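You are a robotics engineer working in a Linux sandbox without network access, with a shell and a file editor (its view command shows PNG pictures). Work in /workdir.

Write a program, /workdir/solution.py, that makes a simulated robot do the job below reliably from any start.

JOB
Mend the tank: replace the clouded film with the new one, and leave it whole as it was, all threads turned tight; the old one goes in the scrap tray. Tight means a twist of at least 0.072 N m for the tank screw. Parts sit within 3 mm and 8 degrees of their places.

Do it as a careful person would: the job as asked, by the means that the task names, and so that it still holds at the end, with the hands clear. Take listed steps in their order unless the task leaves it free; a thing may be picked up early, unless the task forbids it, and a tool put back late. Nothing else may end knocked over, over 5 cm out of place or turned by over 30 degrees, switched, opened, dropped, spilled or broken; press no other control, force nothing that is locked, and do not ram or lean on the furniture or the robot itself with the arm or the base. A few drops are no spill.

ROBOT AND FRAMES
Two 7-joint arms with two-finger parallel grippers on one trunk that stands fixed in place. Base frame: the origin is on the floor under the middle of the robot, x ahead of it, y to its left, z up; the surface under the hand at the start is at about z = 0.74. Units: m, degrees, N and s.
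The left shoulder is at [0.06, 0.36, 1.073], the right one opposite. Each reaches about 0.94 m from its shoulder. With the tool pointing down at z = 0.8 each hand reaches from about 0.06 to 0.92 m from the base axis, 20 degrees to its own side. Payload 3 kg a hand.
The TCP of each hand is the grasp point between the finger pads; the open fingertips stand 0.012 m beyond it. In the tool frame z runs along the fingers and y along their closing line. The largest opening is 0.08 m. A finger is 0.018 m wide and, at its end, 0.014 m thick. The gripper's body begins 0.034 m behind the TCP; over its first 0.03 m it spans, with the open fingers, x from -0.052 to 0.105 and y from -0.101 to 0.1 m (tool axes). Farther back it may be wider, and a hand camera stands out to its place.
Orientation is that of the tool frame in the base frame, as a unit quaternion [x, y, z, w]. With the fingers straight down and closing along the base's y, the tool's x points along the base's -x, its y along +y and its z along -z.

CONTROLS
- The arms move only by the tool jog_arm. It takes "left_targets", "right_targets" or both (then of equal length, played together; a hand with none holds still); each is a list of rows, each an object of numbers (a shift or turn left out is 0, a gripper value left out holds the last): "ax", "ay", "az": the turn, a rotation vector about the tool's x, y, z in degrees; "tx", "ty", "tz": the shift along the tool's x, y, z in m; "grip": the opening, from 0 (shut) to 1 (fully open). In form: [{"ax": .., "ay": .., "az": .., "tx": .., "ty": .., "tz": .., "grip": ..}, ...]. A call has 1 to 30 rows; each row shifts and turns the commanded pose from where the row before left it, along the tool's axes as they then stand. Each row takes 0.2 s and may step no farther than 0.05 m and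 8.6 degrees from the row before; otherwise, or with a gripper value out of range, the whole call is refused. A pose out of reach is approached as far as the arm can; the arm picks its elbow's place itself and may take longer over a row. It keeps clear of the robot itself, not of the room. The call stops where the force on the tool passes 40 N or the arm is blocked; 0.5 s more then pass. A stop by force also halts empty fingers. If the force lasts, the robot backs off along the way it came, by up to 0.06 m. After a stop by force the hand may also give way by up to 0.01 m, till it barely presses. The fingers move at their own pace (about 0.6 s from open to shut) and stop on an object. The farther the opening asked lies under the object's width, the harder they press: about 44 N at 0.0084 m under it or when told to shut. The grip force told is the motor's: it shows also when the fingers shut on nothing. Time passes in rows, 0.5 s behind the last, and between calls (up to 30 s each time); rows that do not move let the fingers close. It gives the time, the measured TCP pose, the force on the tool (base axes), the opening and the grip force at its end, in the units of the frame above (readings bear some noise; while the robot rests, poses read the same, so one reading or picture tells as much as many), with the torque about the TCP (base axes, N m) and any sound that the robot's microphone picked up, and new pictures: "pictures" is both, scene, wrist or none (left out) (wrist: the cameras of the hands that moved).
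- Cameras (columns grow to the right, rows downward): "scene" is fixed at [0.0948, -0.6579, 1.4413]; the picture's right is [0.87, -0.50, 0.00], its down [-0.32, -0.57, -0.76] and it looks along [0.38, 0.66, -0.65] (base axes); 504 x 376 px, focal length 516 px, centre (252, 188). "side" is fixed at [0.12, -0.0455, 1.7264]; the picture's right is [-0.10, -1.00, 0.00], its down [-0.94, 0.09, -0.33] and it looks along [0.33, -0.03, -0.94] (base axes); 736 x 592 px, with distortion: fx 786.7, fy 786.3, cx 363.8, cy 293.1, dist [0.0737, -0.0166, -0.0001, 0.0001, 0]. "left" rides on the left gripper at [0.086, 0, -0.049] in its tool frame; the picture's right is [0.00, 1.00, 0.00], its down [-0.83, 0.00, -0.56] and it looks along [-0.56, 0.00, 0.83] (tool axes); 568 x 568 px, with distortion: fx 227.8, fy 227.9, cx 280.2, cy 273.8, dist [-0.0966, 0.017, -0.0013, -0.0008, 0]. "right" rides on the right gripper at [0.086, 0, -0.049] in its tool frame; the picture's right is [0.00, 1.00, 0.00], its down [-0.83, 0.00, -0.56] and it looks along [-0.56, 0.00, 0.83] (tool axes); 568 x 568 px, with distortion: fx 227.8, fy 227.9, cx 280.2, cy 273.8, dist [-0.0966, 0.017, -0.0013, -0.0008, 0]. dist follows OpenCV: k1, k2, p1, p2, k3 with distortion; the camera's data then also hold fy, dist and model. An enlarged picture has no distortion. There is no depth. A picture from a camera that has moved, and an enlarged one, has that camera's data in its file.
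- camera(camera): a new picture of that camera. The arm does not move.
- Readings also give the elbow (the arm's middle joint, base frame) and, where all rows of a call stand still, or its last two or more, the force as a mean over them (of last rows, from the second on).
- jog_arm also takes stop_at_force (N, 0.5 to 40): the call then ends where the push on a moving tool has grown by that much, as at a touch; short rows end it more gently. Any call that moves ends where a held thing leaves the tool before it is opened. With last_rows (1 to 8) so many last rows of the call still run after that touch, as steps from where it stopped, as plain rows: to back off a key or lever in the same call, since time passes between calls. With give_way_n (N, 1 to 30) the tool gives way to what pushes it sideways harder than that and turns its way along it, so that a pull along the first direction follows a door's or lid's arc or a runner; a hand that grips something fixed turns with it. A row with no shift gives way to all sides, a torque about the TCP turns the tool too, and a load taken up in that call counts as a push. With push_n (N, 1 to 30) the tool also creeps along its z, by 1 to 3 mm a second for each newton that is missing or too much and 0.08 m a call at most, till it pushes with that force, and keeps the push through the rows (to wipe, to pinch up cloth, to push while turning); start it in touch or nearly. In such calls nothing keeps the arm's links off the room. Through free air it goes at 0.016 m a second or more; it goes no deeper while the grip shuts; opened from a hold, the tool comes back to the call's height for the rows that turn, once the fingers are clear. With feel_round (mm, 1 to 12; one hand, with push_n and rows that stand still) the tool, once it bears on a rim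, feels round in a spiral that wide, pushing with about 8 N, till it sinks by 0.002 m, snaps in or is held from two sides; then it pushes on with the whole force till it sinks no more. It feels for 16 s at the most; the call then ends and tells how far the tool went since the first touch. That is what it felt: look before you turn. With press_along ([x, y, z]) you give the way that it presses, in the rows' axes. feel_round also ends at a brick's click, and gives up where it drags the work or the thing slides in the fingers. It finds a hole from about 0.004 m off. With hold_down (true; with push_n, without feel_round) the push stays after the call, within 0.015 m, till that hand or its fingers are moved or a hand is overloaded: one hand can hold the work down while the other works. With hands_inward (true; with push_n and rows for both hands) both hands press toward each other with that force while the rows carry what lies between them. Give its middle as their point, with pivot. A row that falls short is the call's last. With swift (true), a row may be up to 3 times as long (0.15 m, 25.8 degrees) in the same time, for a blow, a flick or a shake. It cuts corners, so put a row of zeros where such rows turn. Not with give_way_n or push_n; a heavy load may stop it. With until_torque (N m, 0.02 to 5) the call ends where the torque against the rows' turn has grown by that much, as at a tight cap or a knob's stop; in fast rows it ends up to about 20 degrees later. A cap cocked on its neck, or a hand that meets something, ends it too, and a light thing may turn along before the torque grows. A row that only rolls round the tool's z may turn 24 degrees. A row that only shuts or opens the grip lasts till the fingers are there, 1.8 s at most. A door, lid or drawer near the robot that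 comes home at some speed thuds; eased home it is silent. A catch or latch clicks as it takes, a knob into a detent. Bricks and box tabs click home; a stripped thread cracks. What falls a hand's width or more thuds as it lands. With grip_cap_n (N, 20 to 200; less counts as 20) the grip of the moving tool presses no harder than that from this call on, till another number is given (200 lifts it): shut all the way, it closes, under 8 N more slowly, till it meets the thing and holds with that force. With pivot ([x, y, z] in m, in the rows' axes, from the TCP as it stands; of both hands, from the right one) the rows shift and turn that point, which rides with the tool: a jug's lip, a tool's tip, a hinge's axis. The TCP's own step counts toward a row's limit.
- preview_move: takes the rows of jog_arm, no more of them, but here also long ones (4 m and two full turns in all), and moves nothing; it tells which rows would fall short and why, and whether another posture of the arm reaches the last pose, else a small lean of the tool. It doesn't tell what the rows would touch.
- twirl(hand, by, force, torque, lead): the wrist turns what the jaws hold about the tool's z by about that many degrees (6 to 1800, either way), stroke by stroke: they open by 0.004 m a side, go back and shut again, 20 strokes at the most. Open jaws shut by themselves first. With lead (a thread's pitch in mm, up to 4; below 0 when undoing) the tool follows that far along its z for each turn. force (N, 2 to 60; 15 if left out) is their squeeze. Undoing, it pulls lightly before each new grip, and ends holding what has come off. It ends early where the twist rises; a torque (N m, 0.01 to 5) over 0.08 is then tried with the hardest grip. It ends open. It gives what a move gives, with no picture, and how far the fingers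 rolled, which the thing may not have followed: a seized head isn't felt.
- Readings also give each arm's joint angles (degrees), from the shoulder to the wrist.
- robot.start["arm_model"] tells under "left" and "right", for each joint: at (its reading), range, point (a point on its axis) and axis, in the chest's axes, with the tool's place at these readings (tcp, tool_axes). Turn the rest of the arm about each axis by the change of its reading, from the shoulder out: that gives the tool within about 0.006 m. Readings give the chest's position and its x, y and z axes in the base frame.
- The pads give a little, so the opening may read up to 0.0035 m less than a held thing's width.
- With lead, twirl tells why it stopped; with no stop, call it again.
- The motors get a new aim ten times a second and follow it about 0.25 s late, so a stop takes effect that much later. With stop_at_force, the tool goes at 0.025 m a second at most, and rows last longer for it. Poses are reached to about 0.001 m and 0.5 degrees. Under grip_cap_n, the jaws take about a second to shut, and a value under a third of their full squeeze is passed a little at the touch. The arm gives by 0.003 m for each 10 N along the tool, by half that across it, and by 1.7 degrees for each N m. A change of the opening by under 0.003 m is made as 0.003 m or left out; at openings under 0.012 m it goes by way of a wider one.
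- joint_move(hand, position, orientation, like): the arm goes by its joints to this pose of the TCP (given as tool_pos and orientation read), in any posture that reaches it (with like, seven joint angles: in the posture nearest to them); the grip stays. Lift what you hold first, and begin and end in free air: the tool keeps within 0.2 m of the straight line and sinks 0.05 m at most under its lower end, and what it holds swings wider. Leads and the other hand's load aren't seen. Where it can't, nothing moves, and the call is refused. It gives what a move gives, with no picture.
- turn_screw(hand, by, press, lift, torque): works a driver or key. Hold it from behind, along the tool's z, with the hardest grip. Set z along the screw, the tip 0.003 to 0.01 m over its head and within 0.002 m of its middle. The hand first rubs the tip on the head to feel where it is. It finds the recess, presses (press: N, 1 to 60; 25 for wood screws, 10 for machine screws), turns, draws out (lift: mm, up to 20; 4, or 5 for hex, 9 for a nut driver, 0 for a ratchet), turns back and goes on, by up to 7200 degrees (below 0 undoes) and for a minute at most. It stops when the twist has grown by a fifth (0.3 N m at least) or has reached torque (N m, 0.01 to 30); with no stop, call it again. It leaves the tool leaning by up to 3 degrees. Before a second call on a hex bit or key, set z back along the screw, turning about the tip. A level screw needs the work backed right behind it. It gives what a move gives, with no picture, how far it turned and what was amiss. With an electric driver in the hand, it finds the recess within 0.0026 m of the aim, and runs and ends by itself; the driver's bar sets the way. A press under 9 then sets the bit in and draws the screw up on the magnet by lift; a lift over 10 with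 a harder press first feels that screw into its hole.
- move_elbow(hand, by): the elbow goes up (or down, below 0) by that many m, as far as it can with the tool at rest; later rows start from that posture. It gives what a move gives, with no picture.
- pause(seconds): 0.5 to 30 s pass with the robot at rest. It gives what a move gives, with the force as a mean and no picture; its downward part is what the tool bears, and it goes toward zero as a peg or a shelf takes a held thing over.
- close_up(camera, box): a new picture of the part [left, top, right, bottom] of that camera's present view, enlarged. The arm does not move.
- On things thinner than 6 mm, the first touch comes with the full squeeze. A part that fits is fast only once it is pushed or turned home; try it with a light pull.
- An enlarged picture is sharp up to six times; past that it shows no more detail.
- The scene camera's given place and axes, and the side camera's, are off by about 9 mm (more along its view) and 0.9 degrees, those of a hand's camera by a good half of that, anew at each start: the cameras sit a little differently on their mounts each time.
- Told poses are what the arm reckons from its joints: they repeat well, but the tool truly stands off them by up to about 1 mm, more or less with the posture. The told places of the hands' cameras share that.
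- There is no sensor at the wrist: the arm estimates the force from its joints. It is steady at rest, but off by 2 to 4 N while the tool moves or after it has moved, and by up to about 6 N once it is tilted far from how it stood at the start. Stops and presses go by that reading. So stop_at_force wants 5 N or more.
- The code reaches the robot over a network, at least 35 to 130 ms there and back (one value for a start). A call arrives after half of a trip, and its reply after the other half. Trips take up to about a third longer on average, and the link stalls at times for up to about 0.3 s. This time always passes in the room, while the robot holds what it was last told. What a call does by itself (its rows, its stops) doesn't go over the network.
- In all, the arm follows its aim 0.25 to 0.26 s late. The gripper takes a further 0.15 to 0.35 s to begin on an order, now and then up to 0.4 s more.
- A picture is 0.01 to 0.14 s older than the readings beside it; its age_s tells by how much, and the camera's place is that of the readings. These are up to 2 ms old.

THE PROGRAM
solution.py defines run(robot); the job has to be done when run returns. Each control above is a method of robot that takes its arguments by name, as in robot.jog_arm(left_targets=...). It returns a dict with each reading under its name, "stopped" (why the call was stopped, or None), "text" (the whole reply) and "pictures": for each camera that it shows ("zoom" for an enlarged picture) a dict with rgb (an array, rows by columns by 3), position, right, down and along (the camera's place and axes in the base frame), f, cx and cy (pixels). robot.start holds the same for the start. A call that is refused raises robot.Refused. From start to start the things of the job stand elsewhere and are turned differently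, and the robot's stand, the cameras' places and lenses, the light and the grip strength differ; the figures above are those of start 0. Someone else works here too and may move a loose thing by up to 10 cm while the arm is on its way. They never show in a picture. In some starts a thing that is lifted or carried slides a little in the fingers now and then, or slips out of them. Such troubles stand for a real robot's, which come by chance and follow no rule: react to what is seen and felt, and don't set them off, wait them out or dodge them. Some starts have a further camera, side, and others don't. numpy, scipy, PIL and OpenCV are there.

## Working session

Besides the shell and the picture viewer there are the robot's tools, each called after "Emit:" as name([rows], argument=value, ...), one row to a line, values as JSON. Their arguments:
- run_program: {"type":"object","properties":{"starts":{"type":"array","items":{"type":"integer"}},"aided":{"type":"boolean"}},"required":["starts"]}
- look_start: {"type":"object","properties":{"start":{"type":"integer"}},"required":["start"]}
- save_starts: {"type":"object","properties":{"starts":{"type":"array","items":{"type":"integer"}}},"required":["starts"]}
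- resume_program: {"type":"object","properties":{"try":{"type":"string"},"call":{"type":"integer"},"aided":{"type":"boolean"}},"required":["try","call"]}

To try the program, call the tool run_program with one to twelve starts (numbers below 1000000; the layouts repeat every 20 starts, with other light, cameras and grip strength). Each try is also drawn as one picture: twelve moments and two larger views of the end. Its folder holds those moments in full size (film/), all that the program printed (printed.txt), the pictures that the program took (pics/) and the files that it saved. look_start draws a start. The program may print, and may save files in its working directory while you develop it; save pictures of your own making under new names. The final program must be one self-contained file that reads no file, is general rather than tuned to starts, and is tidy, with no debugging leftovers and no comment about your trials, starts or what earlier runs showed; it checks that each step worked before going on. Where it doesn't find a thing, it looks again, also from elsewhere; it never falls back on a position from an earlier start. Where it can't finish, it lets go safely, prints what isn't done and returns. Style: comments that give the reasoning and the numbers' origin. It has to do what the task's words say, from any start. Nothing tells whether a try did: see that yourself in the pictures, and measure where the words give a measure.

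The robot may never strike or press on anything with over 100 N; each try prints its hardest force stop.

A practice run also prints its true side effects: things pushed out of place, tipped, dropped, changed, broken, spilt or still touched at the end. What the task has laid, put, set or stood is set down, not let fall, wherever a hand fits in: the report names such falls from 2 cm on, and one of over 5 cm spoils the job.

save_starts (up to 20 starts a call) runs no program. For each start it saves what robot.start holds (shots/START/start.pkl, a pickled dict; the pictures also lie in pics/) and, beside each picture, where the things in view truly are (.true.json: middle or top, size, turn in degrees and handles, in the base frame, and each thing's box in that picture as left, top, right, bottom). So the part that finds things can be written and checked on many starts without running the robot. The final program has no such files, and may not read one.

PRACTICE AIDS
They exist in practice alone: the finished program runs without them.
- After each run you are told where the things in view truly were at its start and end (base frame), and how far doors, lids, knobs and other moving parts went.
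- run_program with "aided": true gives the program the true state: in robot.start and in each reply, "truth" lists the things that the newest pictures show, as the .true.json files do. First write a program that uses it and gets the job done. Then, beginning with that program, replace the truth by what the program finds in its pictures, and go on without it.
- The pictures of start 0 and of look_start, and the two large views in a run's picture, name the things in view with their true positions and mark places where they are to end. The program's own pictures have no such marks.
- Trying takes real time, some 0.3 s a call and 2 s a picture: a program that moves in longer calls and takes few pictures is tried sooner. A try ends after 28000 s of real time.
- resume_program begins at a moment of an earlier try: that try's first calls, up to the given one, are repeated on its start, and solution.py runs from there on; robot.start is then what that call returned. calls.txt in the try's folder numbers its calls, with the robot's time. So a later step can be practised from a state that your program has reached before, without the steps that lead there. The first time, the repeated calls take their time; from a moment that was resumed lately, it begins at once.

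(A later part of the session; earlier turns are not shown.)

```bash
cd /workdir && cat dev/p3_find.py dev/p3b_screw.py
```

```text
# ---------------------------------------------------------------------------
# Finding the parts by their colour, roughly, anywhere in a picture
# ---------------------------------------------------------------------------
CELL = 3 * MM


def plan(view, z, centre=(0.5, 0.0), half=(0.4, 0.65)):
    """The picture laid out on the level plane at height z: points, colours, and which are seen."""
    x, y = (c + np.arange(-h, h, CELL) for c, h in zip(centre, half))
    points = np.stack(np.meshgrid(x, y, [z], indexing='ij'), -1)[:, :, 0]
    return points, view.colours(view.project(points)), view.shows(points)


def find_shape(view, hue, ramp, z, half, window=None):
    """Level poses of a coloured rectangle or frame: the best match, if there is a fair one.

    `ramp` runs from surely another colour to surely this one.  The colour must fill the
    shape and end at its edge, which rules out the leaflet's smaller drawings."""
    points, rgb, seen = plan(view, z)
    mask = (np.interp(hue(rgb), ramp, (0, 1)) * seen).astype(np.float32)
    band = 15 * MM
    size = int(np.hypot(half[0] + band, half[1] + band) / CELL) + 1
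    grid = np.stack(np.mgrid[-size:size + 1, -size:size + 1], -1) * CELL
    best, found = 0.25, []
    for turn in range(0, 180, 3):
        local = np.abs(grid @ rot('z', turn)[:2, :2])
        shape = (local < half).all(-1)
        if window:
            shape &= (local > window).any(-1)
        around = (local < np.add(half, band)).all(-1) & ~shape
        kernel = (shape / shape.sum() - around / around.sum()).astype(np.float32)
        score = cv2.filter2D(mask, -1, kernel, borderType=cv2.BORDER_CONSTANT)
        at = np.unravel_index(score.argmax(), score.shape)
        if score[at] > best:
            best, found = score[at], [pose(points[at], rot('z', turn))]
    return found


def find_tabs(view, hue, thresholds, z):
    """Level poses of a film, from pairs of coloured spots as far apart as its tabs; likeliest first."""
    points, rgb, seen = plan(view, z + TAB_TOP / 2)
    value = hue(rgb)
    spots = []
    for threshold in thresholds:           # one tab may lie in the light and one in the shade
        count, labels, stats, _ = cv2.connectedComponentsWithStats(((value > threshold) & seen).astype(np.uint8))
        for label in range(1, count):
            # A tab covers 26 x 18 mm; seen at a slant, its upright hides part of that or adds to it.
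            area = stats[label, cv2.CC_STAT_AREA] * CELL ** 2
            if 120 * MM ** 2 < area < 1300 * MM ** 2 and stats[label, 2:4].max() * CELL < 55 * MM:
                spot = labels == label
                middle = points[spot].mean(0)
                if all(np.linalg.norm(middle - other) > 15 * MM for other, _ in spots):
                    spots.append((middle, area * (np.median(value[spot]) - thresholds[0] + 0.05)))
    pairs = []
    for (a, mass_a), (b, mass_b) in combinations(spots, 2):
        miss = abs(np.linalg.norm(a - b) - 2 * (TAB_X - 4 * MM))
        if miss < 30 * MM:
            M = pose((*(a + b)[:2] / 2, z), rot('z', np.degrees(np.arctan2(*(a - b)[1::-1]))))
            pairs.append((min(mass_a, mass_b) / (miss + 15 * MM), M))
    return [M for _, M in sorted(pairs, key=lambda p: -p[0])][:3]


def find_strip(view):
    """The level pose of the screw strip, from four dark spots in a row with none between them."""
    points, rgb, seen = plan(view, BOARD_Z + STRIP_H, view.tool[:2, 3], (0.2, 0.2))
    spots = cv2.morphologyEx(darkness(rgb), cv2.MORPH_TOPHAT, np.ones((7, 7))) * seen      # under 21 mm wide
    near_spot = cv2.dilate(spots, np.ones((3, 3)))
    between = np.mean([SOCKET_XY[1:], SOCKET_XY[:-1]], 0)
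    best, found = 0.25, []
    for turn in range(0, 180, 3):
        def sample(image, places):
            return [np.roll(image, -np.round(rot('z', turn)[:2, :2] @ xy / CELL).astype(int), (0, 1)) for xy in places]
        score = np.min(sample(near_spot, SOCKET_XY), 0) - np.max(sample(spots, between), 0)
        at = np.unravel_index(score.argmax(), score.shape)
        if score[at] > best:
            best, found = score[at], [pose(points[at], rot('z', turn))]
    return found


class Part:
    """How to recognise a part, and how to hold it.

    `spot` gives rough poses from a picture; `grips` are poses of the hand in the part's
    frame, which close on `width` and come down with the fingers `gape` apart."""

    def __init__(self, name, spot, edges, outline=None, grips=(), width=0.0, gape=0.0, thickness=FILM_H):
        self.name, self.spot, self.edges, self.outline = name, spot, edges, outline
        self.grips, self.width, self.gape, self.thickness = grips, width, gape, thickness
        self.points = np.array(edges.rows)[:, :3]

    def fit(self, view, M, off, resting=False):
        """The part's pose and the share of its edges found, if M is at most `off` (m) wrong.

        A part that has been `resting` since it was seen at M can only have slid."""
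        shift, turn = 0.6 * off, np.radians(0.4 * off / MM)            # a turn that moves its ends about as much
        slack = np.array([shift, shift, shift, turn, turn, turn])
        if resting:
            slack[2:5] = 0.1 * MM, 0.002, 0.002
        elif not self.grips:                                           # what is never lifted lies level
            slack[3:5] = 0.002
        if self.outline and off > 5 * MM:
            M, _ = fit_edges(view, self.outline, M, off, slack)
            off, slack = 3 * MM, np.minimum(slack, [2 * MM] * 3 + [0.02] * 3)
        return fit_edges(view, self.edges, M, off, slack)


# The colour limits lie between the parts' hues and those of the wood and the cloth around them.
BODY = Part('tank body', lambda view: find_shape(view, darkness, (-4.8, -4.3), BODY_TOP, (HALF_L, HALF_W), WINDOW),
            frame_edges())
TRAY = Part('scrap tray', lambda view: find_shape(view, redness, (0.25, 0.45), BOARD_Z + TRAY_H, TRAY_HALF),
            tray_outline())
STRIP = Part('screw strip', find_strip, strip_edges())
# The ring is held across the middle of a long side, the fingertips 2.5 mm over its foot.
RING = Part('clamp ring', lambda view: find_shape(view, blueness, (-0.15, 0.25), BODY_TOP, (HALF_L, HALF_W), WINDOW),
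            frame_edges(), ring_outline(), [upright((0, 47 * MM, TIP - 5.5 * MM), 180)], 18 * MM, 30 * MM, RING_H)
# The tray is only 14 mm longer than a film, so the old one is held by the sides of a tab.
OLD_FILM = Part('clouded film', lambda view: find_tabs(view, orangeness, (0.3, 0.37, 0.44, 0.51), BODY_TOP - 10 * MM),
                film_edges(), None, [upright((-99.5 * MM, 0, TIP - 2.5 * MM), 180)], 2 * TAB_HALF_W, 40 * MM)
# The new one is held by a tab's faces, which sets it square to the hand.  With a gape
# of 12 mm, the inner finger stays 2.5 mm clear of the pin.
NEW_FILM = Part('new film', lambda view: find_tabs(view, greenness, (0.03, 0.1, 0.2), BODY_TOP - 15 * MM),
                film_edges(), None, [upright((TAB_X, 0, TIP + 1.5 * MM), yaw) for yaw in (-90, 90)], TAB_T, 12 * MM)




# ---------------------------------------------------------------------------
# Seeing a screw.  Its frame has the origin in the middle of the head, and z toward the tip.
# ---------------------------------------------------------------------------
def screw_outline():
    """Points of a screw's outline: depth along its axis, radius, angle from the side that faces
    the camera, whether on a rim, which end has to face the camera (1 head, -1 tip), and weight."""
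    rows = []
    for degrees in range(-172, 180, 15):
        angle, away = np.radians(degrees), abs(degrees)
        rows.append((-2 * MM, 3.62 * MM, angle, 1, away > 90, 1))              # the head's top
        rows.append((-2 * MM, 2.82 * MM, angle, 1, 1, 1))                      # its recess
        rows.append((SCREW_TIP, 1.55 * MM, angle, 1, -(away > 60), 0.7))       # the stub at the tip
        if away < 135:
            rows.append((2.35 * MM, 4.2 * MM, angle, 1, -(away > 90), 0.7))    # the head's foot
        if 35 < away < 90:
            rows.append((15.9 * MM, 2.47 * MM, angle, 1, 0, 1))                # the thread's end
    for angle in (-np.pi / 2, np.pi / 2):
        rows += [(d * MM, 4.2 * MM, angle, 0, 0, 0.7) for d in (-1, 0, 1, 1.7)]
        rows += [(d * MM, 2.47 * MM, angle, 0, 0, 1) for d in np.arange(5, 15.6, 0.75)]
        rows += [(d * MM, 2.47 * MM, angle, 0, 0, -1) for d in np.arange(18, 21.1, 0.75)]      # no edge goes on here
    return np.array(rows, float)


SCREW_OUTLINE = screw_outline()


def unit(v):
    return v / np.linalg.norm(v, axis=-1, keepdims=True)


def sample(image, pixels):
    return cv2.remap(image, pixels.astype(np.float32), None, cv2.INTER_LINEAR)


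def edge_tensor(view, point, blur):
    """A picture's squared colour gradients xx, xy and yy, after a blur that measures `blur` (m) at the point."""
    blur *= view.focal[0] / np.linalg.norm(point - view.eye[:3, 3])
    root = np.sqrt(view.rgb + 4)
    grey = root.mean(-1, keepdims=True)
    image = cv2.GaussianBlur(grey + 2 * (root - grey), (0, 0), blur)
    gy, gx = np.multiply(np.gradient(image, axis=(0, 1)), blur, dtype=np.float32)
    return np.dstack([(gx * gx).sum(-1), (gx * gy).sum(-1), (gy * gy).sum(-1)])


def edge_along(tensor, tx, ty):
    """From -0.2 where no edge runs along the direction, to 0.8 where a strong one does."""
    xx, xy, yy = np.moveaxis(tensor, -1, 0)
    across = np.maximum(xx * ty * ty - 2 * xy * tx * ty + yy * tx * tx, 0)
    edge = np.maximum(np.sqrt(across) - np.sqrt(np.maximum(xx + yy - across, 0)), 0)
    return edge / (edge + 0.35) - 0.2


def screw_scores(view, tensor, heads, axes, length=np.inf):
    """How well screws at these places and with these axes match the picture's edges.

    Only `length` of a screw is looked for, from the middle of its head on."""
    depth, radius, angle, rim, end, weight = SCREW_OUTLINE[SCREW_OUTLINE[:, 0] < length].T
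    sight = unit(view.eye[:3, 3] - heads)
    side = unit(np.cross(axes, sight) + 1e-9)
    frame = np.stack([axes, np.cross(side, axes), side], 1)
    points = heads[:, None] + np.column_stack([depth, radius * np.cos(angle), radius * np.sin(angle)]) @ frame
    along = np.column_stack([1 - rim, -rim * np.sin(angle), rim * np.cos(angle)]) @ frame
    u = view.project(points)
    tangent = np.moveaxis(unit(view.project(points + 0.1 * MM * along) - u + 1e-9), -1, 0)
    edge = edge_along(sample(tensor, u), *tangent)
    head_on = -(axes * sight).sum(1)[:, None]
    shown = (end == 0) | (end * head_on > 0.1)
    # The head hides those points of the shank whose line of sight passes through its foot.
    slant = np.sqrt(1 - np.clip(head_on, 0.05, 1) ** 2) / np.clip(head_on, 0.05, 1)
    passes = np.hypot(radius * np.cos(angle) + (depth - 2.35 * MM) * slant, radius * np.sin(angle))
    shown &= (depth < 3 * MM) | (passes > 4.4 * MM)
    return (edge * shown) @ weight / 100


def fit_screw(view, heads, axes, slack, length=np.inf):
    """The screw that best matches a close-up, from many guesses: its head, axis and score.

    Every round tries random changes and drops the worse half of the guesses.  The distance
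    from the camera shows only in the screw's size; `slack` (m) is how far off it may be."""
    random = np.random.default_rng(0)
    middle, eye = heads.mean(0), view.eye[:3, 3]
    distance, sight = np.linalg.norm(middle - eye), unit(middle - eye)
    for stride, tries in ((1, 1), (1, 6), (1, 12), (0.8, 25), (0.6, 50), (0.45, 100), (0.3, 150), (0.2, 150), (0.1, 150)):
        tensor = edge_tensor(view, middle, (0.08 + 0.25 * stride) * MM)
        noise = stride * random.normal(size=(len(heads), tries, 7))
        noise[:, 0] = 0
        heads = (heads[:, None] + 0.35 * MM * noise[..., :3] + 1.5 * MM * noise[..., 6:] * sight).reshape(-1, 3)
        axes = unit(axes[:, None] + np.radians(3) * noise[..., 3:6]).reshape(-1, 3)
        scores = screw_scores(view, tensor, heads, axes, length)
        merit = (scores - 0.004 * ((np.linalg.norm(heads - eye, axis=1) - distance) / slack) ** 2).reshape(-1, tries)
        best = merit.argmax(1) + tries * np.arange(len(merit))
        best = best[np.argsort(-merit.max(1))[:max(len(merit) // 2, 4)]]
        heads, axes, score = heads[best], axes[best], scores[best[0]]
    return heads[0], axes[0], score


def held_screw(view):
    """The pose in the hand of a screw held by its head, which can swing about the closing line; or None."""
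    x, swing = (a.ravel() for a in np.meshgrid(np.arange(-6, 6.1, 0.75) * MM, np.radians(np.arange(-100, 101, 8))))
    heads = carry(view.tool, np.column_stack([x, 0 * x, 0 * x + HEAD_IN_HAND]))
    axes = np.column_stack([np.sin(swing), 0 * x, np.cos(swing)]) @ view.tool[:3, :3].T
    head, axis, score = fit_screw(view, heads, axes, 1.5 * MM)
    x, y, z = axis @ view.tool[:3, :3]
    held = pose(carry(inv(view.tool), head), Rotation.from_euler('xy', (-np.arcsin(y), np.arctan2(x, z))).as_matrix())
    dbg_screw(view, head, axis, score, held)  #DBG
    return held if score > 0.25 else None                  # true fits score 0.35 to 0.65


def square(half, step):
    """Level offsets on a grid."""
    steps = np.arange(-half, half + step / 2, step)
    return np.stack(np.meshgrid(steps, steps, [0.0]), -1).reshape(-1, 3)


def at_height(view, points, z):
    """The points that look the same from the camera, but lie at height z."""
    eye = view.eye[:3, 3]
    return eye + (points - eye) * ((z - eye[2]) / (points[..., 2] - eye[2]))[..., None]


def standing_screw(view, mouth, depth):
    """The head of a screw that stands in a hole, its tip `depth` under the mouth; or None.

    It may lean, which takes its head up to 3 mm aside."""
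    proud = SCREW_TIP - depth
    heads = mouth + (0, 0, proud) + square(3 * MM, 0.6 * MM)
    head, axis, score = fit_screw(view, heads, unit(mouth - (0, 0, depth) - heads), 1.5 * MM, proud - 1 * MM)
    dbg_screw(view, head, axis, score, mouth=mouth)  #DBG
    return at_height(view, head, mouth[2] + proud) if score > 0.12 else None       # an empty hole scores about 0


def glitter_map(view, point):
    """From 0 to 1: where fine detail fills a patch 2.5 mm wide, as on threaded metal but not at a plain edge."""
    scale = view.focal[0] / np.linalg.norm(point - view.eye[:3, 3]) * MM
    detail = np.hypot(*np.gradient(cv2.GaussianBlur(np.sqrt(view.rgb.mean(-1) + 4), (0, 0), 0.17 * scale))) * scale
    detail = cv2.medianBlur(np.clip(100 * detail, 0, 255).astype(np.uint8), 2 * int(1.25 * scale) + 1)
    grain = np.median(detail)
    return np.clip((detail - 1.5 * grain) / 60, 0, 1).astype(np.float32)


def glitter_scores(view, glitter, heads, axes):
    """How much more screws at these places would glitter, both in head and in shank, than what is around them."""
    sight = unit(view.eye[:3, 3] - heads)
    side = unit(np.cross(axes, sight) + 1e-9)
    frame = np.stack([axes, side, np.cross(sight, side)], 1)       # the last is the axis as the picture shows it

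    def mean(places):
        return sample(glitter, view.project(heads[:, None] + np.array(places) * MM @ frame)).mean(1)
    head = mean([(0, s, a) for s in (-3.2, 3.2) for a in (-1, 0, 1)] + [(0, s, -2) for s in (-1.5, 1.5)])
    shank = mean([(d, s, 0) for d in (5, 8, 11, 14, 16) for s in (-1.2, 1.2)])
    around = mean([(d, s, 0) for d in (0, 5, 10, 15) for s in (-7.5, 7.5)]
                  + [(d, s, a) for d, a in ((0, -7.5), (17, 5.5)) for s in (-3, -1, 1, 3)])
    return np.sqrt(head * shank) - around


def free_screw(view, glitter, heads, axes):
    """The best fit from these guesses of a screw that shows whole: its merit, head and axis; or None."""
    best = np.argsort(-glitter_scores(view, glitter, heads, axes))[:300]
    head, axis, score = fit_screw(view, heads[best], axes[best], 5 * MM)
    shine = glitter_scores(view, glitter, head[None], axis[None])[0]
    dbg_free(view, head, axis, score, shine)  #DBG
    # Screws shine with 0.8 to 1, lettering and pins with 0.6 at the most.
    return (2 * score + shine, head, axis) if shine > 0.65 and score > 0.1 else None


def fallen_screws(view, centre):
    """The heads and axes of what looks like a fallen screw, within 45 mm of a point on the board."""
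    glitter = glitter_map(view, centre)
    points = centre + square(45 * MM, CELL).reshape(31, 31, 3)
    blur = 3 * MM * view.focal[0] / np.linalg.norm(centre - view.eye[:3, 3])
    shine = sample(cv2.GaussianBlur(glitter, (0, 0), blur), view.project(points))
    # A screw lies on its head's rim and its tip, which makes it slope by 9 degrees; or it stands on either end.
    ways = np.array([rot('z', turn) @ rot('y', 9)[:, 0] for turn in range(0, 360, 12)] + [(0, 0, -1), (0, 0, 1)])
    heights = np.r_[[4.4 * MM] * 30, SCREW_TIP, 2 * MM]
    for spot in points[(shine == cv2.dilate(shine, np.ones((7, 7)))) & (shine > 0.4)]:
        fits = []
        for floor in (BOARD_Z, BODY_TOP + FILM_H):
            middles = at_height(view, spot + square(9 * MM, 0.75 * MM)[:, None], floor + heights + 5 * MM * ways[:, 2])
            fits.append(free_screw(view, glitter, (middles - 5 * MM * ways).reshape(-1, 3), np.tile(ways, (len(middles), 1))))
        if any(fits):
            yield max(filter(None, fits), key=lambda fit: fit[0])[1:]


def meeting_point(eyes, points):
    """Where lines of sight through these points come nearest together, and how far the worst one misses."""
    across = np.array([np.eye(3) - np.outer(ray, ray) for ray in unit(np.subtract(points, eyes))])
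    pulls = np.einsum('nij,nj->ni', across, eyes)
    point = np.linalg.solve(across.sum(0), pulls.sum(0))
    return point, np.linalg.norm(across @ point - pulls, axis=1).max()
```

```bash
cd /workdir && cat dev/p4_hand.py; sed -n 1,330p dev/p5_job.py
```

```text
# ---------------------------------------------------------------------------
# A hand: moving, gripping and looking
# ---------------------------------------------------------------------------
GOOD_FIT = 0.65                          # true fits find 0.75 to 1 of the edges, false ones under 0.55


class Trouble(Exception):
    """A step could not be finished."""


class Lost(Trouble):
    """A thing is not found even after a full search, so trying again is no use."""


class Hand:
    """Rows add up on the commanded pose, which the robot doesn't tell: `aim` keeps track of it."""

    def __init__(self, robot, side):
        self.robot, self.side = robot, side
        self.inward = -1 if side == 'left' else 1      # the sign of y toward the other hand
        self.lens = robot.start['pictures'].get(side)  # the last whole picture, for its lens data
        self.mount = np.eye(4)
        self.reply = robot.start
        self.aim = self.pose

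    def reading(self, name):
        return np.array(self.reply[f'{self.side}_{name}'], float)

    @property
    def pose(self):
        return pose(self.reading('tool_pos'), Rotation.from_quat(self.reading('orientation')).as_matrix())

    @property
    def opening(self):
        return float(self.reading('opening'))

    def yaw(self, M):
        """The hand's turn about the vertical, counted the way round that the wrist can go.

        The last joint's range is centred on a turn of about 70 degrees toward the other hand."""
        return 70 * self.inward + wrap(heading(pose(R=M[:3, :3] @ DOWN)) - 70 * self.inward)

    def line(self, start, end, step=0.04, turn=8.0, pivot=(0, 0, 0)):
        """Poses from start to end, at most `step` m and `turn` degrees apart.

        The point `pivot` of the tool frame goes straight."""
        yaws = self.yaw(start), self.yaw(end)
        leans = [rot('z', -y) @ M[:3, :3] for y, M in zip(yaws, (start, end))]
        swing = Rotation.from_matrix(leans[0].T @ leans[1]).as_rotvec()
        origin, shift = carry(start, pivot), carry(end, pivot) - carry(start, pivot)
        degrees = abs(yaws[1] - yaws[0]) + np.degrees(np.linalg.norm(swing))
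        length = np.linalg.norm(shift) + np.radians(degrees) * np.linalg.norm(pivot)
        count = int(max(length / step, degrees / turn) + 0.999) or 1
        turns = [rot('z', yaws[0] + s * (yaws[1] - yaws[0])) @ leans[0] @ Rotation.from_rotvec(s * swing).as_matrix()
                 for s in np.arange(1, count + 1) / count]
        return [pose(origin + (i + 1) / count * shift - R @ pivot, R) for i, R in enumerate(turns)]

    def rows(self, steps):
        """Rows for a list of steps: poses to pass through, and openings (m) to wait for."""
        rows, last = [], self.aim
        for step in steps:
            if np.ndim(step):
                change = inv(last) @ step
                numbers = [*change[:3, 3], *Rotation.from_matrix(change[:3, :3]).as_rotvec(degrees=True)]
                rows.append({k: round(float(n), 7) for k, n in zip(('tx', 'ty', 'tz', 'ax', 'ay', 'az'), numbers)
                             if abs(n) > 1e-7})
                last = step
            else:
                rows.append({'grip': step / 0.08})
        return rows, last

    def run(self, steps, **options):
        """Play the steps.  Returns whether they ran to their end."""
        for first in range(0, len(steps), 30):
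            rows, last = self.rows(steps[first:first + 30])
            self.reply = self.robot.jog_arm(**{f'{self.side}_targets': rows}, **options)
            self.aim = last
            dbg_move(self, rows, options)  #DBG
            if self.reply['stopped'] or self.off_aim(12 * MM, 4):
                self.aim = self.pose
                return False
        return True

    def off_aim(self, distance, degrees):
        return (np.linalg.norm(self.pose[:3, 3] - self.aim[:3, 3]) > distance
                or angle_between(self.pose, self.aim) > degrees)

    def go(self, *poses, step=0.04, pivot=(0, 0, 0), **options):
        """Move along straight lines through the poses.  Returns whether the hand got there."""
        ends = [self.aim, *poses]
        return self.run([M for a, b in zip(ends, ends[1:]) for M in self.line(a, b, step, pivot=pivot)],
                        **options)

    def fly(self, *poses, **options):
        """A move through free air.  There the hand is where it is told to be, within the joints'
        friction of about 0.5 mm, so each arrival refines the reckoning of the commanded pose."""
        arrived = self.go(*poses, **options)
        if arrived and self.off_aim(1.5 * MM, 0.7):
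            self.aim = self.pose
            arrived = self.go(poses[-1], **options)
        change = inv(self.aim) @ self.pose
        self.aim = self.aim @ nudge(0.3 * np.r_[change[:3, 3], Rotation.from_matrix(change[:3, :3]).as_rotvec()])
        return arrived

    def travel(self, end, height):
        """Up to `height`, across, and down to the end pose."""
        way = [raised(M, max(0.0, height - M[2, 3])) for M in (self.aim, end)]
        if not self.fly(*way, end):
            raise Trouble(f'the {self.side} hand could not get to {np.round(end[:3, 3], 2)}')

    def reach(self, G):
        """Go down gently to a grip.  A touch within 2 mm of it is only the fingertips meeting the bottom."""
        return self.go(G, step=2 * MM, stop_at_force=8) or np.linalg.norm(self.pose[:3, 3] - G[:3, 3]) < 2 * MM

    def grip(self, opening):
        self.run([opening])
        return self.opening

    @staticmethod
    def holds(width, opening):
        """Whether shut fingers have a thing of that width; the pads give by about 0.7 mm."""
        return abs(opening - width + 0.7 * MM) < 2 * MM

    @property
    def loaded(self):
        return self.reading('grasp_force') > 10 and self.opening > 2 * MM

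    def let_go(self, gape):
        """Lower what the fingers may still hold until it rests, open them and rise."""
        if self.loaded:
            self.go(raised(self.aim, BOARD_Z + TIP - self.aim[2, 3]), step=3 * MM, stop_at_force=7)
        self.grip(gape)
        self.fly(raised(self.aim, 40 * MM))

    def rest(self, y):
        """Out of the other hand's way, 0.4 m to this hand's side of the work at y."""
        self.travel(upright((0.38, y - 0.4 * self.inward, 1.05)), 0.95)

    def view(self, points=None):
        """A picture from the hand's camera, enlarged to the given points as far as it shows them."""
        self.reply = self.robot.pause(seconds=0.5)     # the picture may be older than the reading
        if points is not None and self.lens:
            whole = View(self.lens, self.mount)
            whole.told = self.pose @ CAMERA
            size = whole.rgb.shape[0] - 1
            u = np.clip(whole.project(points), 0, size)
            half = max(np.ptp(u, axis=0).max() / 2 + 25, 48)       # sharp up to six times
            if half < 0.4 * size:
                middle = np.clip((u.min(0) + u.max(0)) / 2, half, size - half)
                box = [int(n) for n in (*(middle - half), *(middle + half))]
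                reply = self.robot.close_up(camera=self.side, box=box)
                dbg_pic(self, reply)  #DBG
                return View(reply['pictures']['zoom'], self.mount, self.opening)
        reply = self.robot.camera(camera=self.side)
        dbg_pic(self, reply)  #DBG
        self.lens = reply['pictures'][self.side]
        return View(self.lens, self.mount, self.opening)

    def see(self, part, M, off=5 * MM, resting=False):
        """The pose of a part that should be within `off` of M, or None if it isn't seen there."""
        view = self.view(carry(M, part.points))
        found, share = part.fit(view, M, off, resting)
        dbg_fit(view, part, M, found, share)  #DBG
        return found if share > GOOD_FIT else None


# ---------------------------------------------------------------------------
# The job
# ---------------------------------------------------------------------------
STROKE = (-180, 20)                      # the left hand's yaw at the two ends of a stroke on a screw
MID_STROKE = -80
SCREW_GAPE = 15 * MM                     # the fingers' opening between strokes
CLEAR_Z = BODY_TOP + PIN_H + 9 * MM      # a part's foot this high clears the pins even if it sags on the way
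RING_UP = FILM_H + RING_H                # the ring's top face over the body's
FED = SCREW_TIP - HEAD_H / 2 - THREAD    # the tip's depth in the ring when it stands on its thread
TIGHT = 0.072                            # N m, as the job asks
# Where a screw's tip is tried, in steps along the tool's x and y.  The camera tells y better than x.
TAPS = sorted(((x, y, 0) for x in range(-2, 3) for y in (-1, 0, 1)), key=lambda t: np.hypot(0.7 * t[0], t[1]))
IN_HAND = pose((0, 0, HEAD_IN_HAND))
SCREW_CARRY_Z = BODY_TOP + RING_UP + 42 * MM       # the TCP this high keeps a held screw 9 mm over the others' heads
SEARCH_Z = 0.87                          # the fingertips pass 12 mm over the screwdriver, the tallest thing on the board
# Places on the board, in the tank's frame: x to the left, y toward the robot.
PARKING = (-0.02, 0.145, 0)              # the free field before the tank
SPARE = (0.015, 0.145, 0)                # room for a screw there, inside the parked ring's window
SCREWDRIVER = (-0.167, 0.195, 0)
ATTEMPTS = 6


class Job:
    def __init__(self, robot):
        self.left, self.right = Hand(robot, 'left'), Hand(robot, 'right')
        self.tank = None                 # the body's top face, as last seen
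        self.ring = None                 # the ring's top face, on the tank or off it
        self.strip = None
        self.last_held = None            # where a screw was last known to be in the fingers
        self.head_z = {}                 # the TCP's height when it touches each screw's head, screwed home

    # -- finding -------------------------------------------------------------
    def find_tank(self):
        hand = self.left
        self.right.rest(0.0)
        for x, y in ((0.42, 0.3), (0.42, 0.12), (0.55, 0.3)):
            hand.travel(upright((x, y, 1.06)), 1.06)
            for M in RING.spot(hand.view()):
                self.tank = facing(M, pose(R=rot('z', 90)))
                return
        raise Trouble('no tank is in sight')

    def calibrate(self, hand):
        """Find the camera's true mount by looking at the ring from six sides, 0.14 m off."""
        s = hand.inward
        for _ in range(3):
            ring = raised(self.tank, RING_UP)
            middle = ring[:3, 3]
            hand.mount, views, poses = np.eye(4), [], []
            for R in (rot('z', -20 * s), rot('z', 60 * s), rot('z', 130 * s), rot('z', 90 * s) @ rot('y', 18),
                      rot('x', 20 * s), rot('y', -15)):
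                hand.fly(pose(middle - R @ DOWN @ (0, 0, 0.14), R @ DOWN))
                view = hand.view(carry(ring, corners(HALF_L + 0.015, HALF_W + 0.015)) if views else None)
                guesses = [ring] + [facing(M, ring) for M in RING.spot(view)]
                M, share = max((RING.fit(view, guess, 20 * MM) for guess in guesses), key=lambda fit: fit[1])
                dbg_fit(view, RING, ring, M, share)  #DBG
                if share > GOOD_FIT + 0.1:
                    views.append(view)
                    poses.append(M)
                    hand.mount, ring, spread = solve_mount(views, poses)
                    middle = ring[:3, 3]
            if len(views) >= 4:
                dbg('CAL', hand.side, len(views), 'mount', vec(hand.mount), 'ring', vec(ring), 'spread %.2f' % (spread * 1000))  #DBG
                if spread < 0.6 * MM:                      # sound fits agree within 0.3 mm
                    self.ring, self.tank = ring, raised(level(ring), -RING_UP)
                    return
            hand.rest(self.tank[1, 3])
            self.find_tank()
        raise Trouble(f'the {hand.side} camera does not show the clamp ring clearly')

    def search(self, hand, part, near):
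        """Look for a part from several places around the point `near`."""
        for shift in ((0, 0, 0), (-0.08, -0.08 * hand.inward, 0.06), (-0.08, 0.08 * hand.inward, 0.06)):
            hand.travel(upright(np.array([*near[:2], 0.97]) + shift), 0.95)
            for rough in part.spot(hand.view()):
                view = hand.view(carry(rough, corners(0.125, 0.085)))
                for lean in [(0, 0)] + [(12, 0), (-12, 0), (0, 8), (0, -8)] * bool(part.grips):
                    M, share = part.fit(view, rough @ pose(R=rot('xy', lean)), 14 * MM)
                    dbg_fit(view, part, rough, M, share)  #DBG
                    if share > GOOD_FIT + 0.1:
                        return M
        raise Trouble(f'the {part.name} is nowhere in sight')

    def locate(self, hand, part, M):
        """The pose of a part that should be at M: as seen from here, or else after a search."""
        found = hand.see(part, M)
        return facing(self.search(hand, part, M[:3, 3]), M) if found is None else found

    # -- moving parts --------------------------------------------------------
    def awkwardness(self, hand, G):
        """How ill a hand pose suits the arm and the room; each term is 1 where it starts to matter."""
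        roll = abs(hand.yaw(G) - 70 * hand.inward) / 160
        reach = (np.linalg.norm(G[:2, 3] - (0.06, -0.36 * hand.inward)) - 0.74) / 0.03
        gripper = carry(G, [(0.105, 0, -0.05), (0, 0.1, -0.05), (0, -0.1, -0.05)])
        leaflet = (gripper[:, 0].max() - self.tank[0, 3] - 0.11) / 0.02
        beside = (np.abs(carry(inv(self.tank), G[:3, 3])[:2]) - (HALF_L, HALF_W)).max()
        tank = (0.04 - beside) / 0.005 if G[2, 3] < self.tank[2, 3] + TIP else 0
        return roll ** 2 + max(reach, 0) + max(leaflet, 0) + max(tank, 0) + 5 * self.near_screwdriver(G)

    def near_screwdriver(self, G):
        """Whether the screwdriver stands under the gripper's body or within 25 mm of it."""
        x, y, _ = carry(inv(G) @ self.tank, SCREWDRIVER)
        return -0.077 < x < 0.13 and abs(y) < 0.125

    def choose_grip(self, hand, part, M, rank):
        """The part's pose (of its two) and the grip: the easiest, or the next one after it."""
        choices = [(P, grip) for P in (M, M @ HALF_TURN) for grip in part.grips]
        if part is OLD_FILM:
            # The tab on the right, or in the tray the far one, away from the screwdriver.
            choices.sort(key=lambda c: (c[0] @ c[1])[:2, 3] @ (-3, 1))
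        else:
            choices.sort(key=lambda c: self.awkwardness(hand, c[0] @ c[1]))
        dbg('GRIPS', [(round(hand.yaw(P @ g)), round(self.awkwardness(hand, P @ g), 2)) for P, g in choices])  #DBG
        return choices[rank % 2]

    def pick_up(self, hand, part, M, grip):
        """Take a part that lies at M, and lift it clear.  Returns its pose in the hand."""
        hand.grip(part.gape)
        hand.travel(raised(M @ grip, 25 * MM), CLEAR_Z + 50 * MM)
        M = hand.see(part, M)
        if M is None:
            raise Trouble(f'the {part.name} is no longer where it was')
        G = (level(M) if tilt(M) < 1 else M) @ grip
        hand.fly(G @ pose((0, 0, -14 * MM)))
        if not hand.reach(G):
            raise Trouble(f'the fingers met something on their way to the {part.name}')
        if not hand.holds(part.width, hand.grip(0)):
            raise Trouble(f'the fingers missed the {part.name}')
        # The free end may sag, so the lift is checked by eye before the part goes sideways.
        held = inv(grip)
        for _ in range(3):
            foot = carry(hand.pose @ held, corners(z=-part.thickness))[:, 2].min()
            self.hold_on(hand, part, hand.go(raised(hand.aim, max(CLEAR_Z - foot, 5 * MM)), step=4 * MM, stop_at_force=15))
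            held = self.in_hand(hand, part, held)
            if carry(hand.pose @ held, corners(z=-part.thickness))[:, 2].min() > CLEAR_Z - 3 * MM:
                return held
            holes = [(*xy, 0) for xy in SCREW_XY]
            if part is RING and (carry(hand.pose @ held, holes) - carry(M, holes))[:, 2].min() < 2 * THREAD:
                break                                      # a screw still has its thread and holds that corner down
        raise Trouble(f'the {part.name} does not come up freely')

    @staticmethod
    def hold_on(hand, part, moved):
        if not moved or hand.opening < part.width - 2.7 * MM:
            raise Trouble(f'the {part.name} slipped or was held back')

    @staticmethod
    def in_hand(hand, part, held):
        """The part's pose in the hand, which was `held` before it could slide."""
        for off in (5 * MM, 15 * MM):
            M = hand.see(part, hand.pose @ held, off)
            if M is not None:
                dbg('HELD', part.name, vec(inv(held) @ inv(hand.pose) @ M))  #DBG
                return inv(hand.pose) @ M
        raise Trouble(f'the {part.name} is not seen in the hand')

    def put_down(self, hand, part, held, goal):
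        """Carry the part over the goal, see how it sits in the fingers now, and lower it.

        If it comes to rest too high, as on a pin, it is lifted and tried a little to the side.
        Returns None when it is down, or else its pose in the hand, which still holds it up."""
        height = CLEAR_Z + part.thickness - goal[2, 3]
        # The board slides under about 11 N, so a brush against the tank has to stop the hand before that.
        if not hand.fly(raised(goal, height) @ inv(held), step=0.025, pivot=held[:3, 3], stop_at_force=9):
            self.hold_on(hand, part, hand.go(raised(hand.aim, 10 * MM), step=4 * MM, stop_at_force=15))
            return self.in_hand(hand, part, held)
        for aside in (0, 0, 0.8 * MM, -0.8 * MM):
            held = self.in_hand(hand, part, held)
            down = goal @ pose((0, aside, 0)) @ inv(held)
            self.hold_on(hand, part, hand.fly(raised(down, min(height, 20 * MM)), step=0.015))
            dbg('AIM', part.name, vec(inv(goal) @ hand.pose @ held))  #DBG
            landed = hand.go(raised(down, -0.5 * MM), step=2 * MM, stop_at_force=8)
            M = hand.see(part, hand.pose @ held)
            dbg('LANDED', part.name, landed, None if M is None else vec(inv(goal) @ M))  #DBG
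            if M is not None and carry(M, corners())[:, 2].max() < goal[2, 3] + 4 * MM:
                hand.grip(part.gape)
                hand.fly(raised(hand.aim, 25 * MM))
                return None
            self.hold_on(hand, part, hand.go(raised(down, height), step=4 * MM))
        return self.in_hand(hand, part, held)

    def move(self, hand, part, M, find_goal, is_home, refuge=None):
        """Move a part that lies at M.  `find_goal` gives its goal for its pose and the chosen grip.

        A part that won't go down at its goal waits at the `refuge` while the goal is measured anew."""
        for attempt in range(ATTEMPTS):
            try:
                M, grip = self.choose_grip(hand, part, M, attempt // 3)
                goal = find_goal(M, grip, attempt)
                held = self.put_down(hand, part, self.pick_up(hand, part, M, grip), goal)
                if held is not None and refuge is not None:
                    print(f'the {part.name} does not go down; putting it back')
                    goal = min(refuge, refuge @ HALF_TURN, key=lambda P: self.awkwardness(hand, P @ grip))
                    held = self.put_down(hand, part, held, goal)
                if held is not None:
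                    raise Trouble(f'the {part.name} does not go down')
                M = goal
            except Trouble as trouble:
                print(f'{trouble}; looking again')
                hand.let_go(part.gape)
            M = self.locate(hand, part, M)
            if is_home(M):
                return M
        raise Trouble(f'the {part.name} did not get to its place')

    def over_tank(self, M):
        return np.linalg.norm(M[:2, 3] - self.tank[:2, 3]) < 0.09

    def measure_tank(self, part, height, hand_pose):
        """See the tank from where the hand will hold the next part, so that the arm's errors cancel."""
        hand = self.left
        M = raised(self.tank, height)
        for _ in range(3):
            hand.travel(raised(M @ hand_pose, 25 * MM), CLEAR_Z + 50 * MM)
            found = hand.see(part, M)
            if found is not None:
                self.tank = raised(level(found), -height)
                return
            M = level(facing(self.search(hand, part, M[:3, 3]), M))
        raise Trouble(f'the {part.name} is not seen from close by')

    def sits(self, M, height):
        seat = raised(self.tank, height)
        dbg('SITS', vec(inv(seat) @ facing(M, seat)))  #DBG
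        return gap(facing(M, seat), seat) < 3 * MM

    # -- screws --------------------------------------------------------------
    def over_hole(self, part, M, xy):
        """Bring the left hand over a hole of a part that lies at about M.  Returns its pose as seen from there."""
        hand = self.left
        for _ in range(3):
            above = upright(carry(M, (*xy, TIP + 30 * MM)), MID_STROKE)
            hand.travel(above, above[2, 3])
            found = hand.see(part, M, resting=True)
            if found is not None:
                return found
            M = facing(self.search(hand, part, M[:3, 3]), M)
        raise Trouble(f'the {part.name} is not seen from close by')

    def over_screw(self, i):
        """Bring the left hand over a screw hole of the ring.  Returns the middle of its mouth."""
        self.ring = self.over_hole(RING, self.ring, SCREW_XY[i])
        return carry(self.ring, (*SCREW_XY[i], 0))

    def touch_head(self, spot, rise):
        """The TCP's height with the shut fingers on a screw's head, which stands about `rise` proud."""
        hand = self.left
        top = upright(spot + (0, 0, TIP + HEAD_H + rise), MID_STROKE)
        above = raised(top, 6 * MM)
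        # Aiming 2.5 mm too low makes the arm give way with about 8 N.
        hand.run(hand.line(hand.aim, above) + [0.0] + hand.line(above, raised(top, -2.5 * MM), step=2 * MM))
        while hand.pose[2, 3] < hand.aim[2, 3] + 1.2 * MM and hand.aim[2, 3] > spot[2] + TIP - 2 * MM:
            hand.go(raised(hand.aim, -2 * MM), step=2 * MM)
        z = hand.pose[2, 3]
        hand.run(hand.line(hand.aim, above) + [SCREW_GAPE])
        return z

    def rise(self, i, spot, expected):
        """How far a screw stands above where it was when home, to about 0.2 mm."""
        rise = self.touch_head(spot, expected) - self.head_z[i]
        dbg('RISE', i, '%.2f (expected %.2f)' % (rise * 1000, expected * 1000))  #DBG
        return rise

    def at_head(self, i, spot, yaw):
        """The hand's pose around a screw's head, the fingertips 1.2 mm over the ring."""
        return upright((*spot[:2], self.head_z[i] - HEAD_H + 1.2 * MM), yaw)

    def regrip(self, low):
        """Steps that let go of a head, roll back clear of the ring, and take the head again at `low`."""
        hand = self.left
        high = raised(low, 6 * MM)
        here = upright(high[:3, 3], hand.yaw(hand.aim))
        return ([SCREW_GAPE] + hand.line(hand.aim, here) + hand.line(here, high, turn=24)
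                + hand.line(high, low, step=3 * MM) + [0.0])

    def leave_screw(self):
        hand = self.left
        here = upright(hand.aim[:3, 3] + (0, 0, 14 * MM), hand.yaw(hand.aim))
        hand.run([SCREW_GAPE] + hand.line(hand.aim, here) + hand.line(here, upright(here[:3, 3], MID_STROKE), turn=24))

    def turn_screw(self, i, spot, turns):
        """Turn a screw by its head, stroke by stroke; above 0 drives it in."""
        hand = self.left
        start, end = STROKE if turns < 0 else STROKE[::-1]
        count = int(360 * abs(turns) / abs(end - start) + 0.99)
        low, turned = (self.at_head(i, spot, yaw) for yaw in (start, start - 360 * turns / count))
        for _ in range(count):
            if not hand.run(self.regrip(low) + hand.line(low, turned, turn=20)) or not hand.holds(HEAD_D, hand.opening):
                raise Trouble('the fingers lost the screw')
        self.leave_screw()

    def undo_screw(self, i):
        spot = self.over_screw(i)
        if i not in self.head_z:
            self.head_z[i] = self.touch_head(spot, 0)
            dbg('HEAD', i, 'z', self.head_z[i], 'vs vision %.2f' % ((self.head_z[i] - spot[2] - TIP - HEAD_H) * 1000))  #DBG
            rise = 0
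        else:
            rise = self.rise(i, spot, THREAD / 2)
        # A free screw rises no more, so the turning is proved by touch just short of that.
        if rise < 2.5 * MM:
            self.turn_screw(i, spot, -(3.1 * MM - rise) / PITCH)
            rise = self.rise(i, spot, 3.1 * MM)
        if rise < 2.5 * MM:
            raise Trouble('a screw does not come loose')
        self.turn_screw(i, spot, -max(THREAD - rise, 0) / PITCH - 0.7)

    def loosen_screw(self, i):
        self.turn_screw(i, self.over_screw(i), -1)

    def ring_depth(self):
        """How deep a loose screw stands in the ring: on its thread, or on the board."""
        return FED if self.over_tank(self.ring) else RING_H

    def ring_hole(self, i):
        """Bring the left hand over a hole.  Returns its mouth, and how deep a loose screw stands in it."""
        return self.over_screw(i), self.ring_depth()

    def socket(self, i):
        """The same for a socket of the strip."""
        self.strip = self.over_hole(STRIP, self.strip, SOCKET_XY[i])
        return carry(self.strip, (*SOCKET_XY[i], 0)), STRIP_H

    def head_in(self, mouth, depth):
        """The head of the screw in the hole under the hand, or None if it is empty."""
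        return standing_screw(self.left.view([mouth, mouth + (0, 0, 12 * MM)]), mouth, depth)

    def take_screw(self, head):
        """Lift a screw out of its hole."""
        hand = self.left
```

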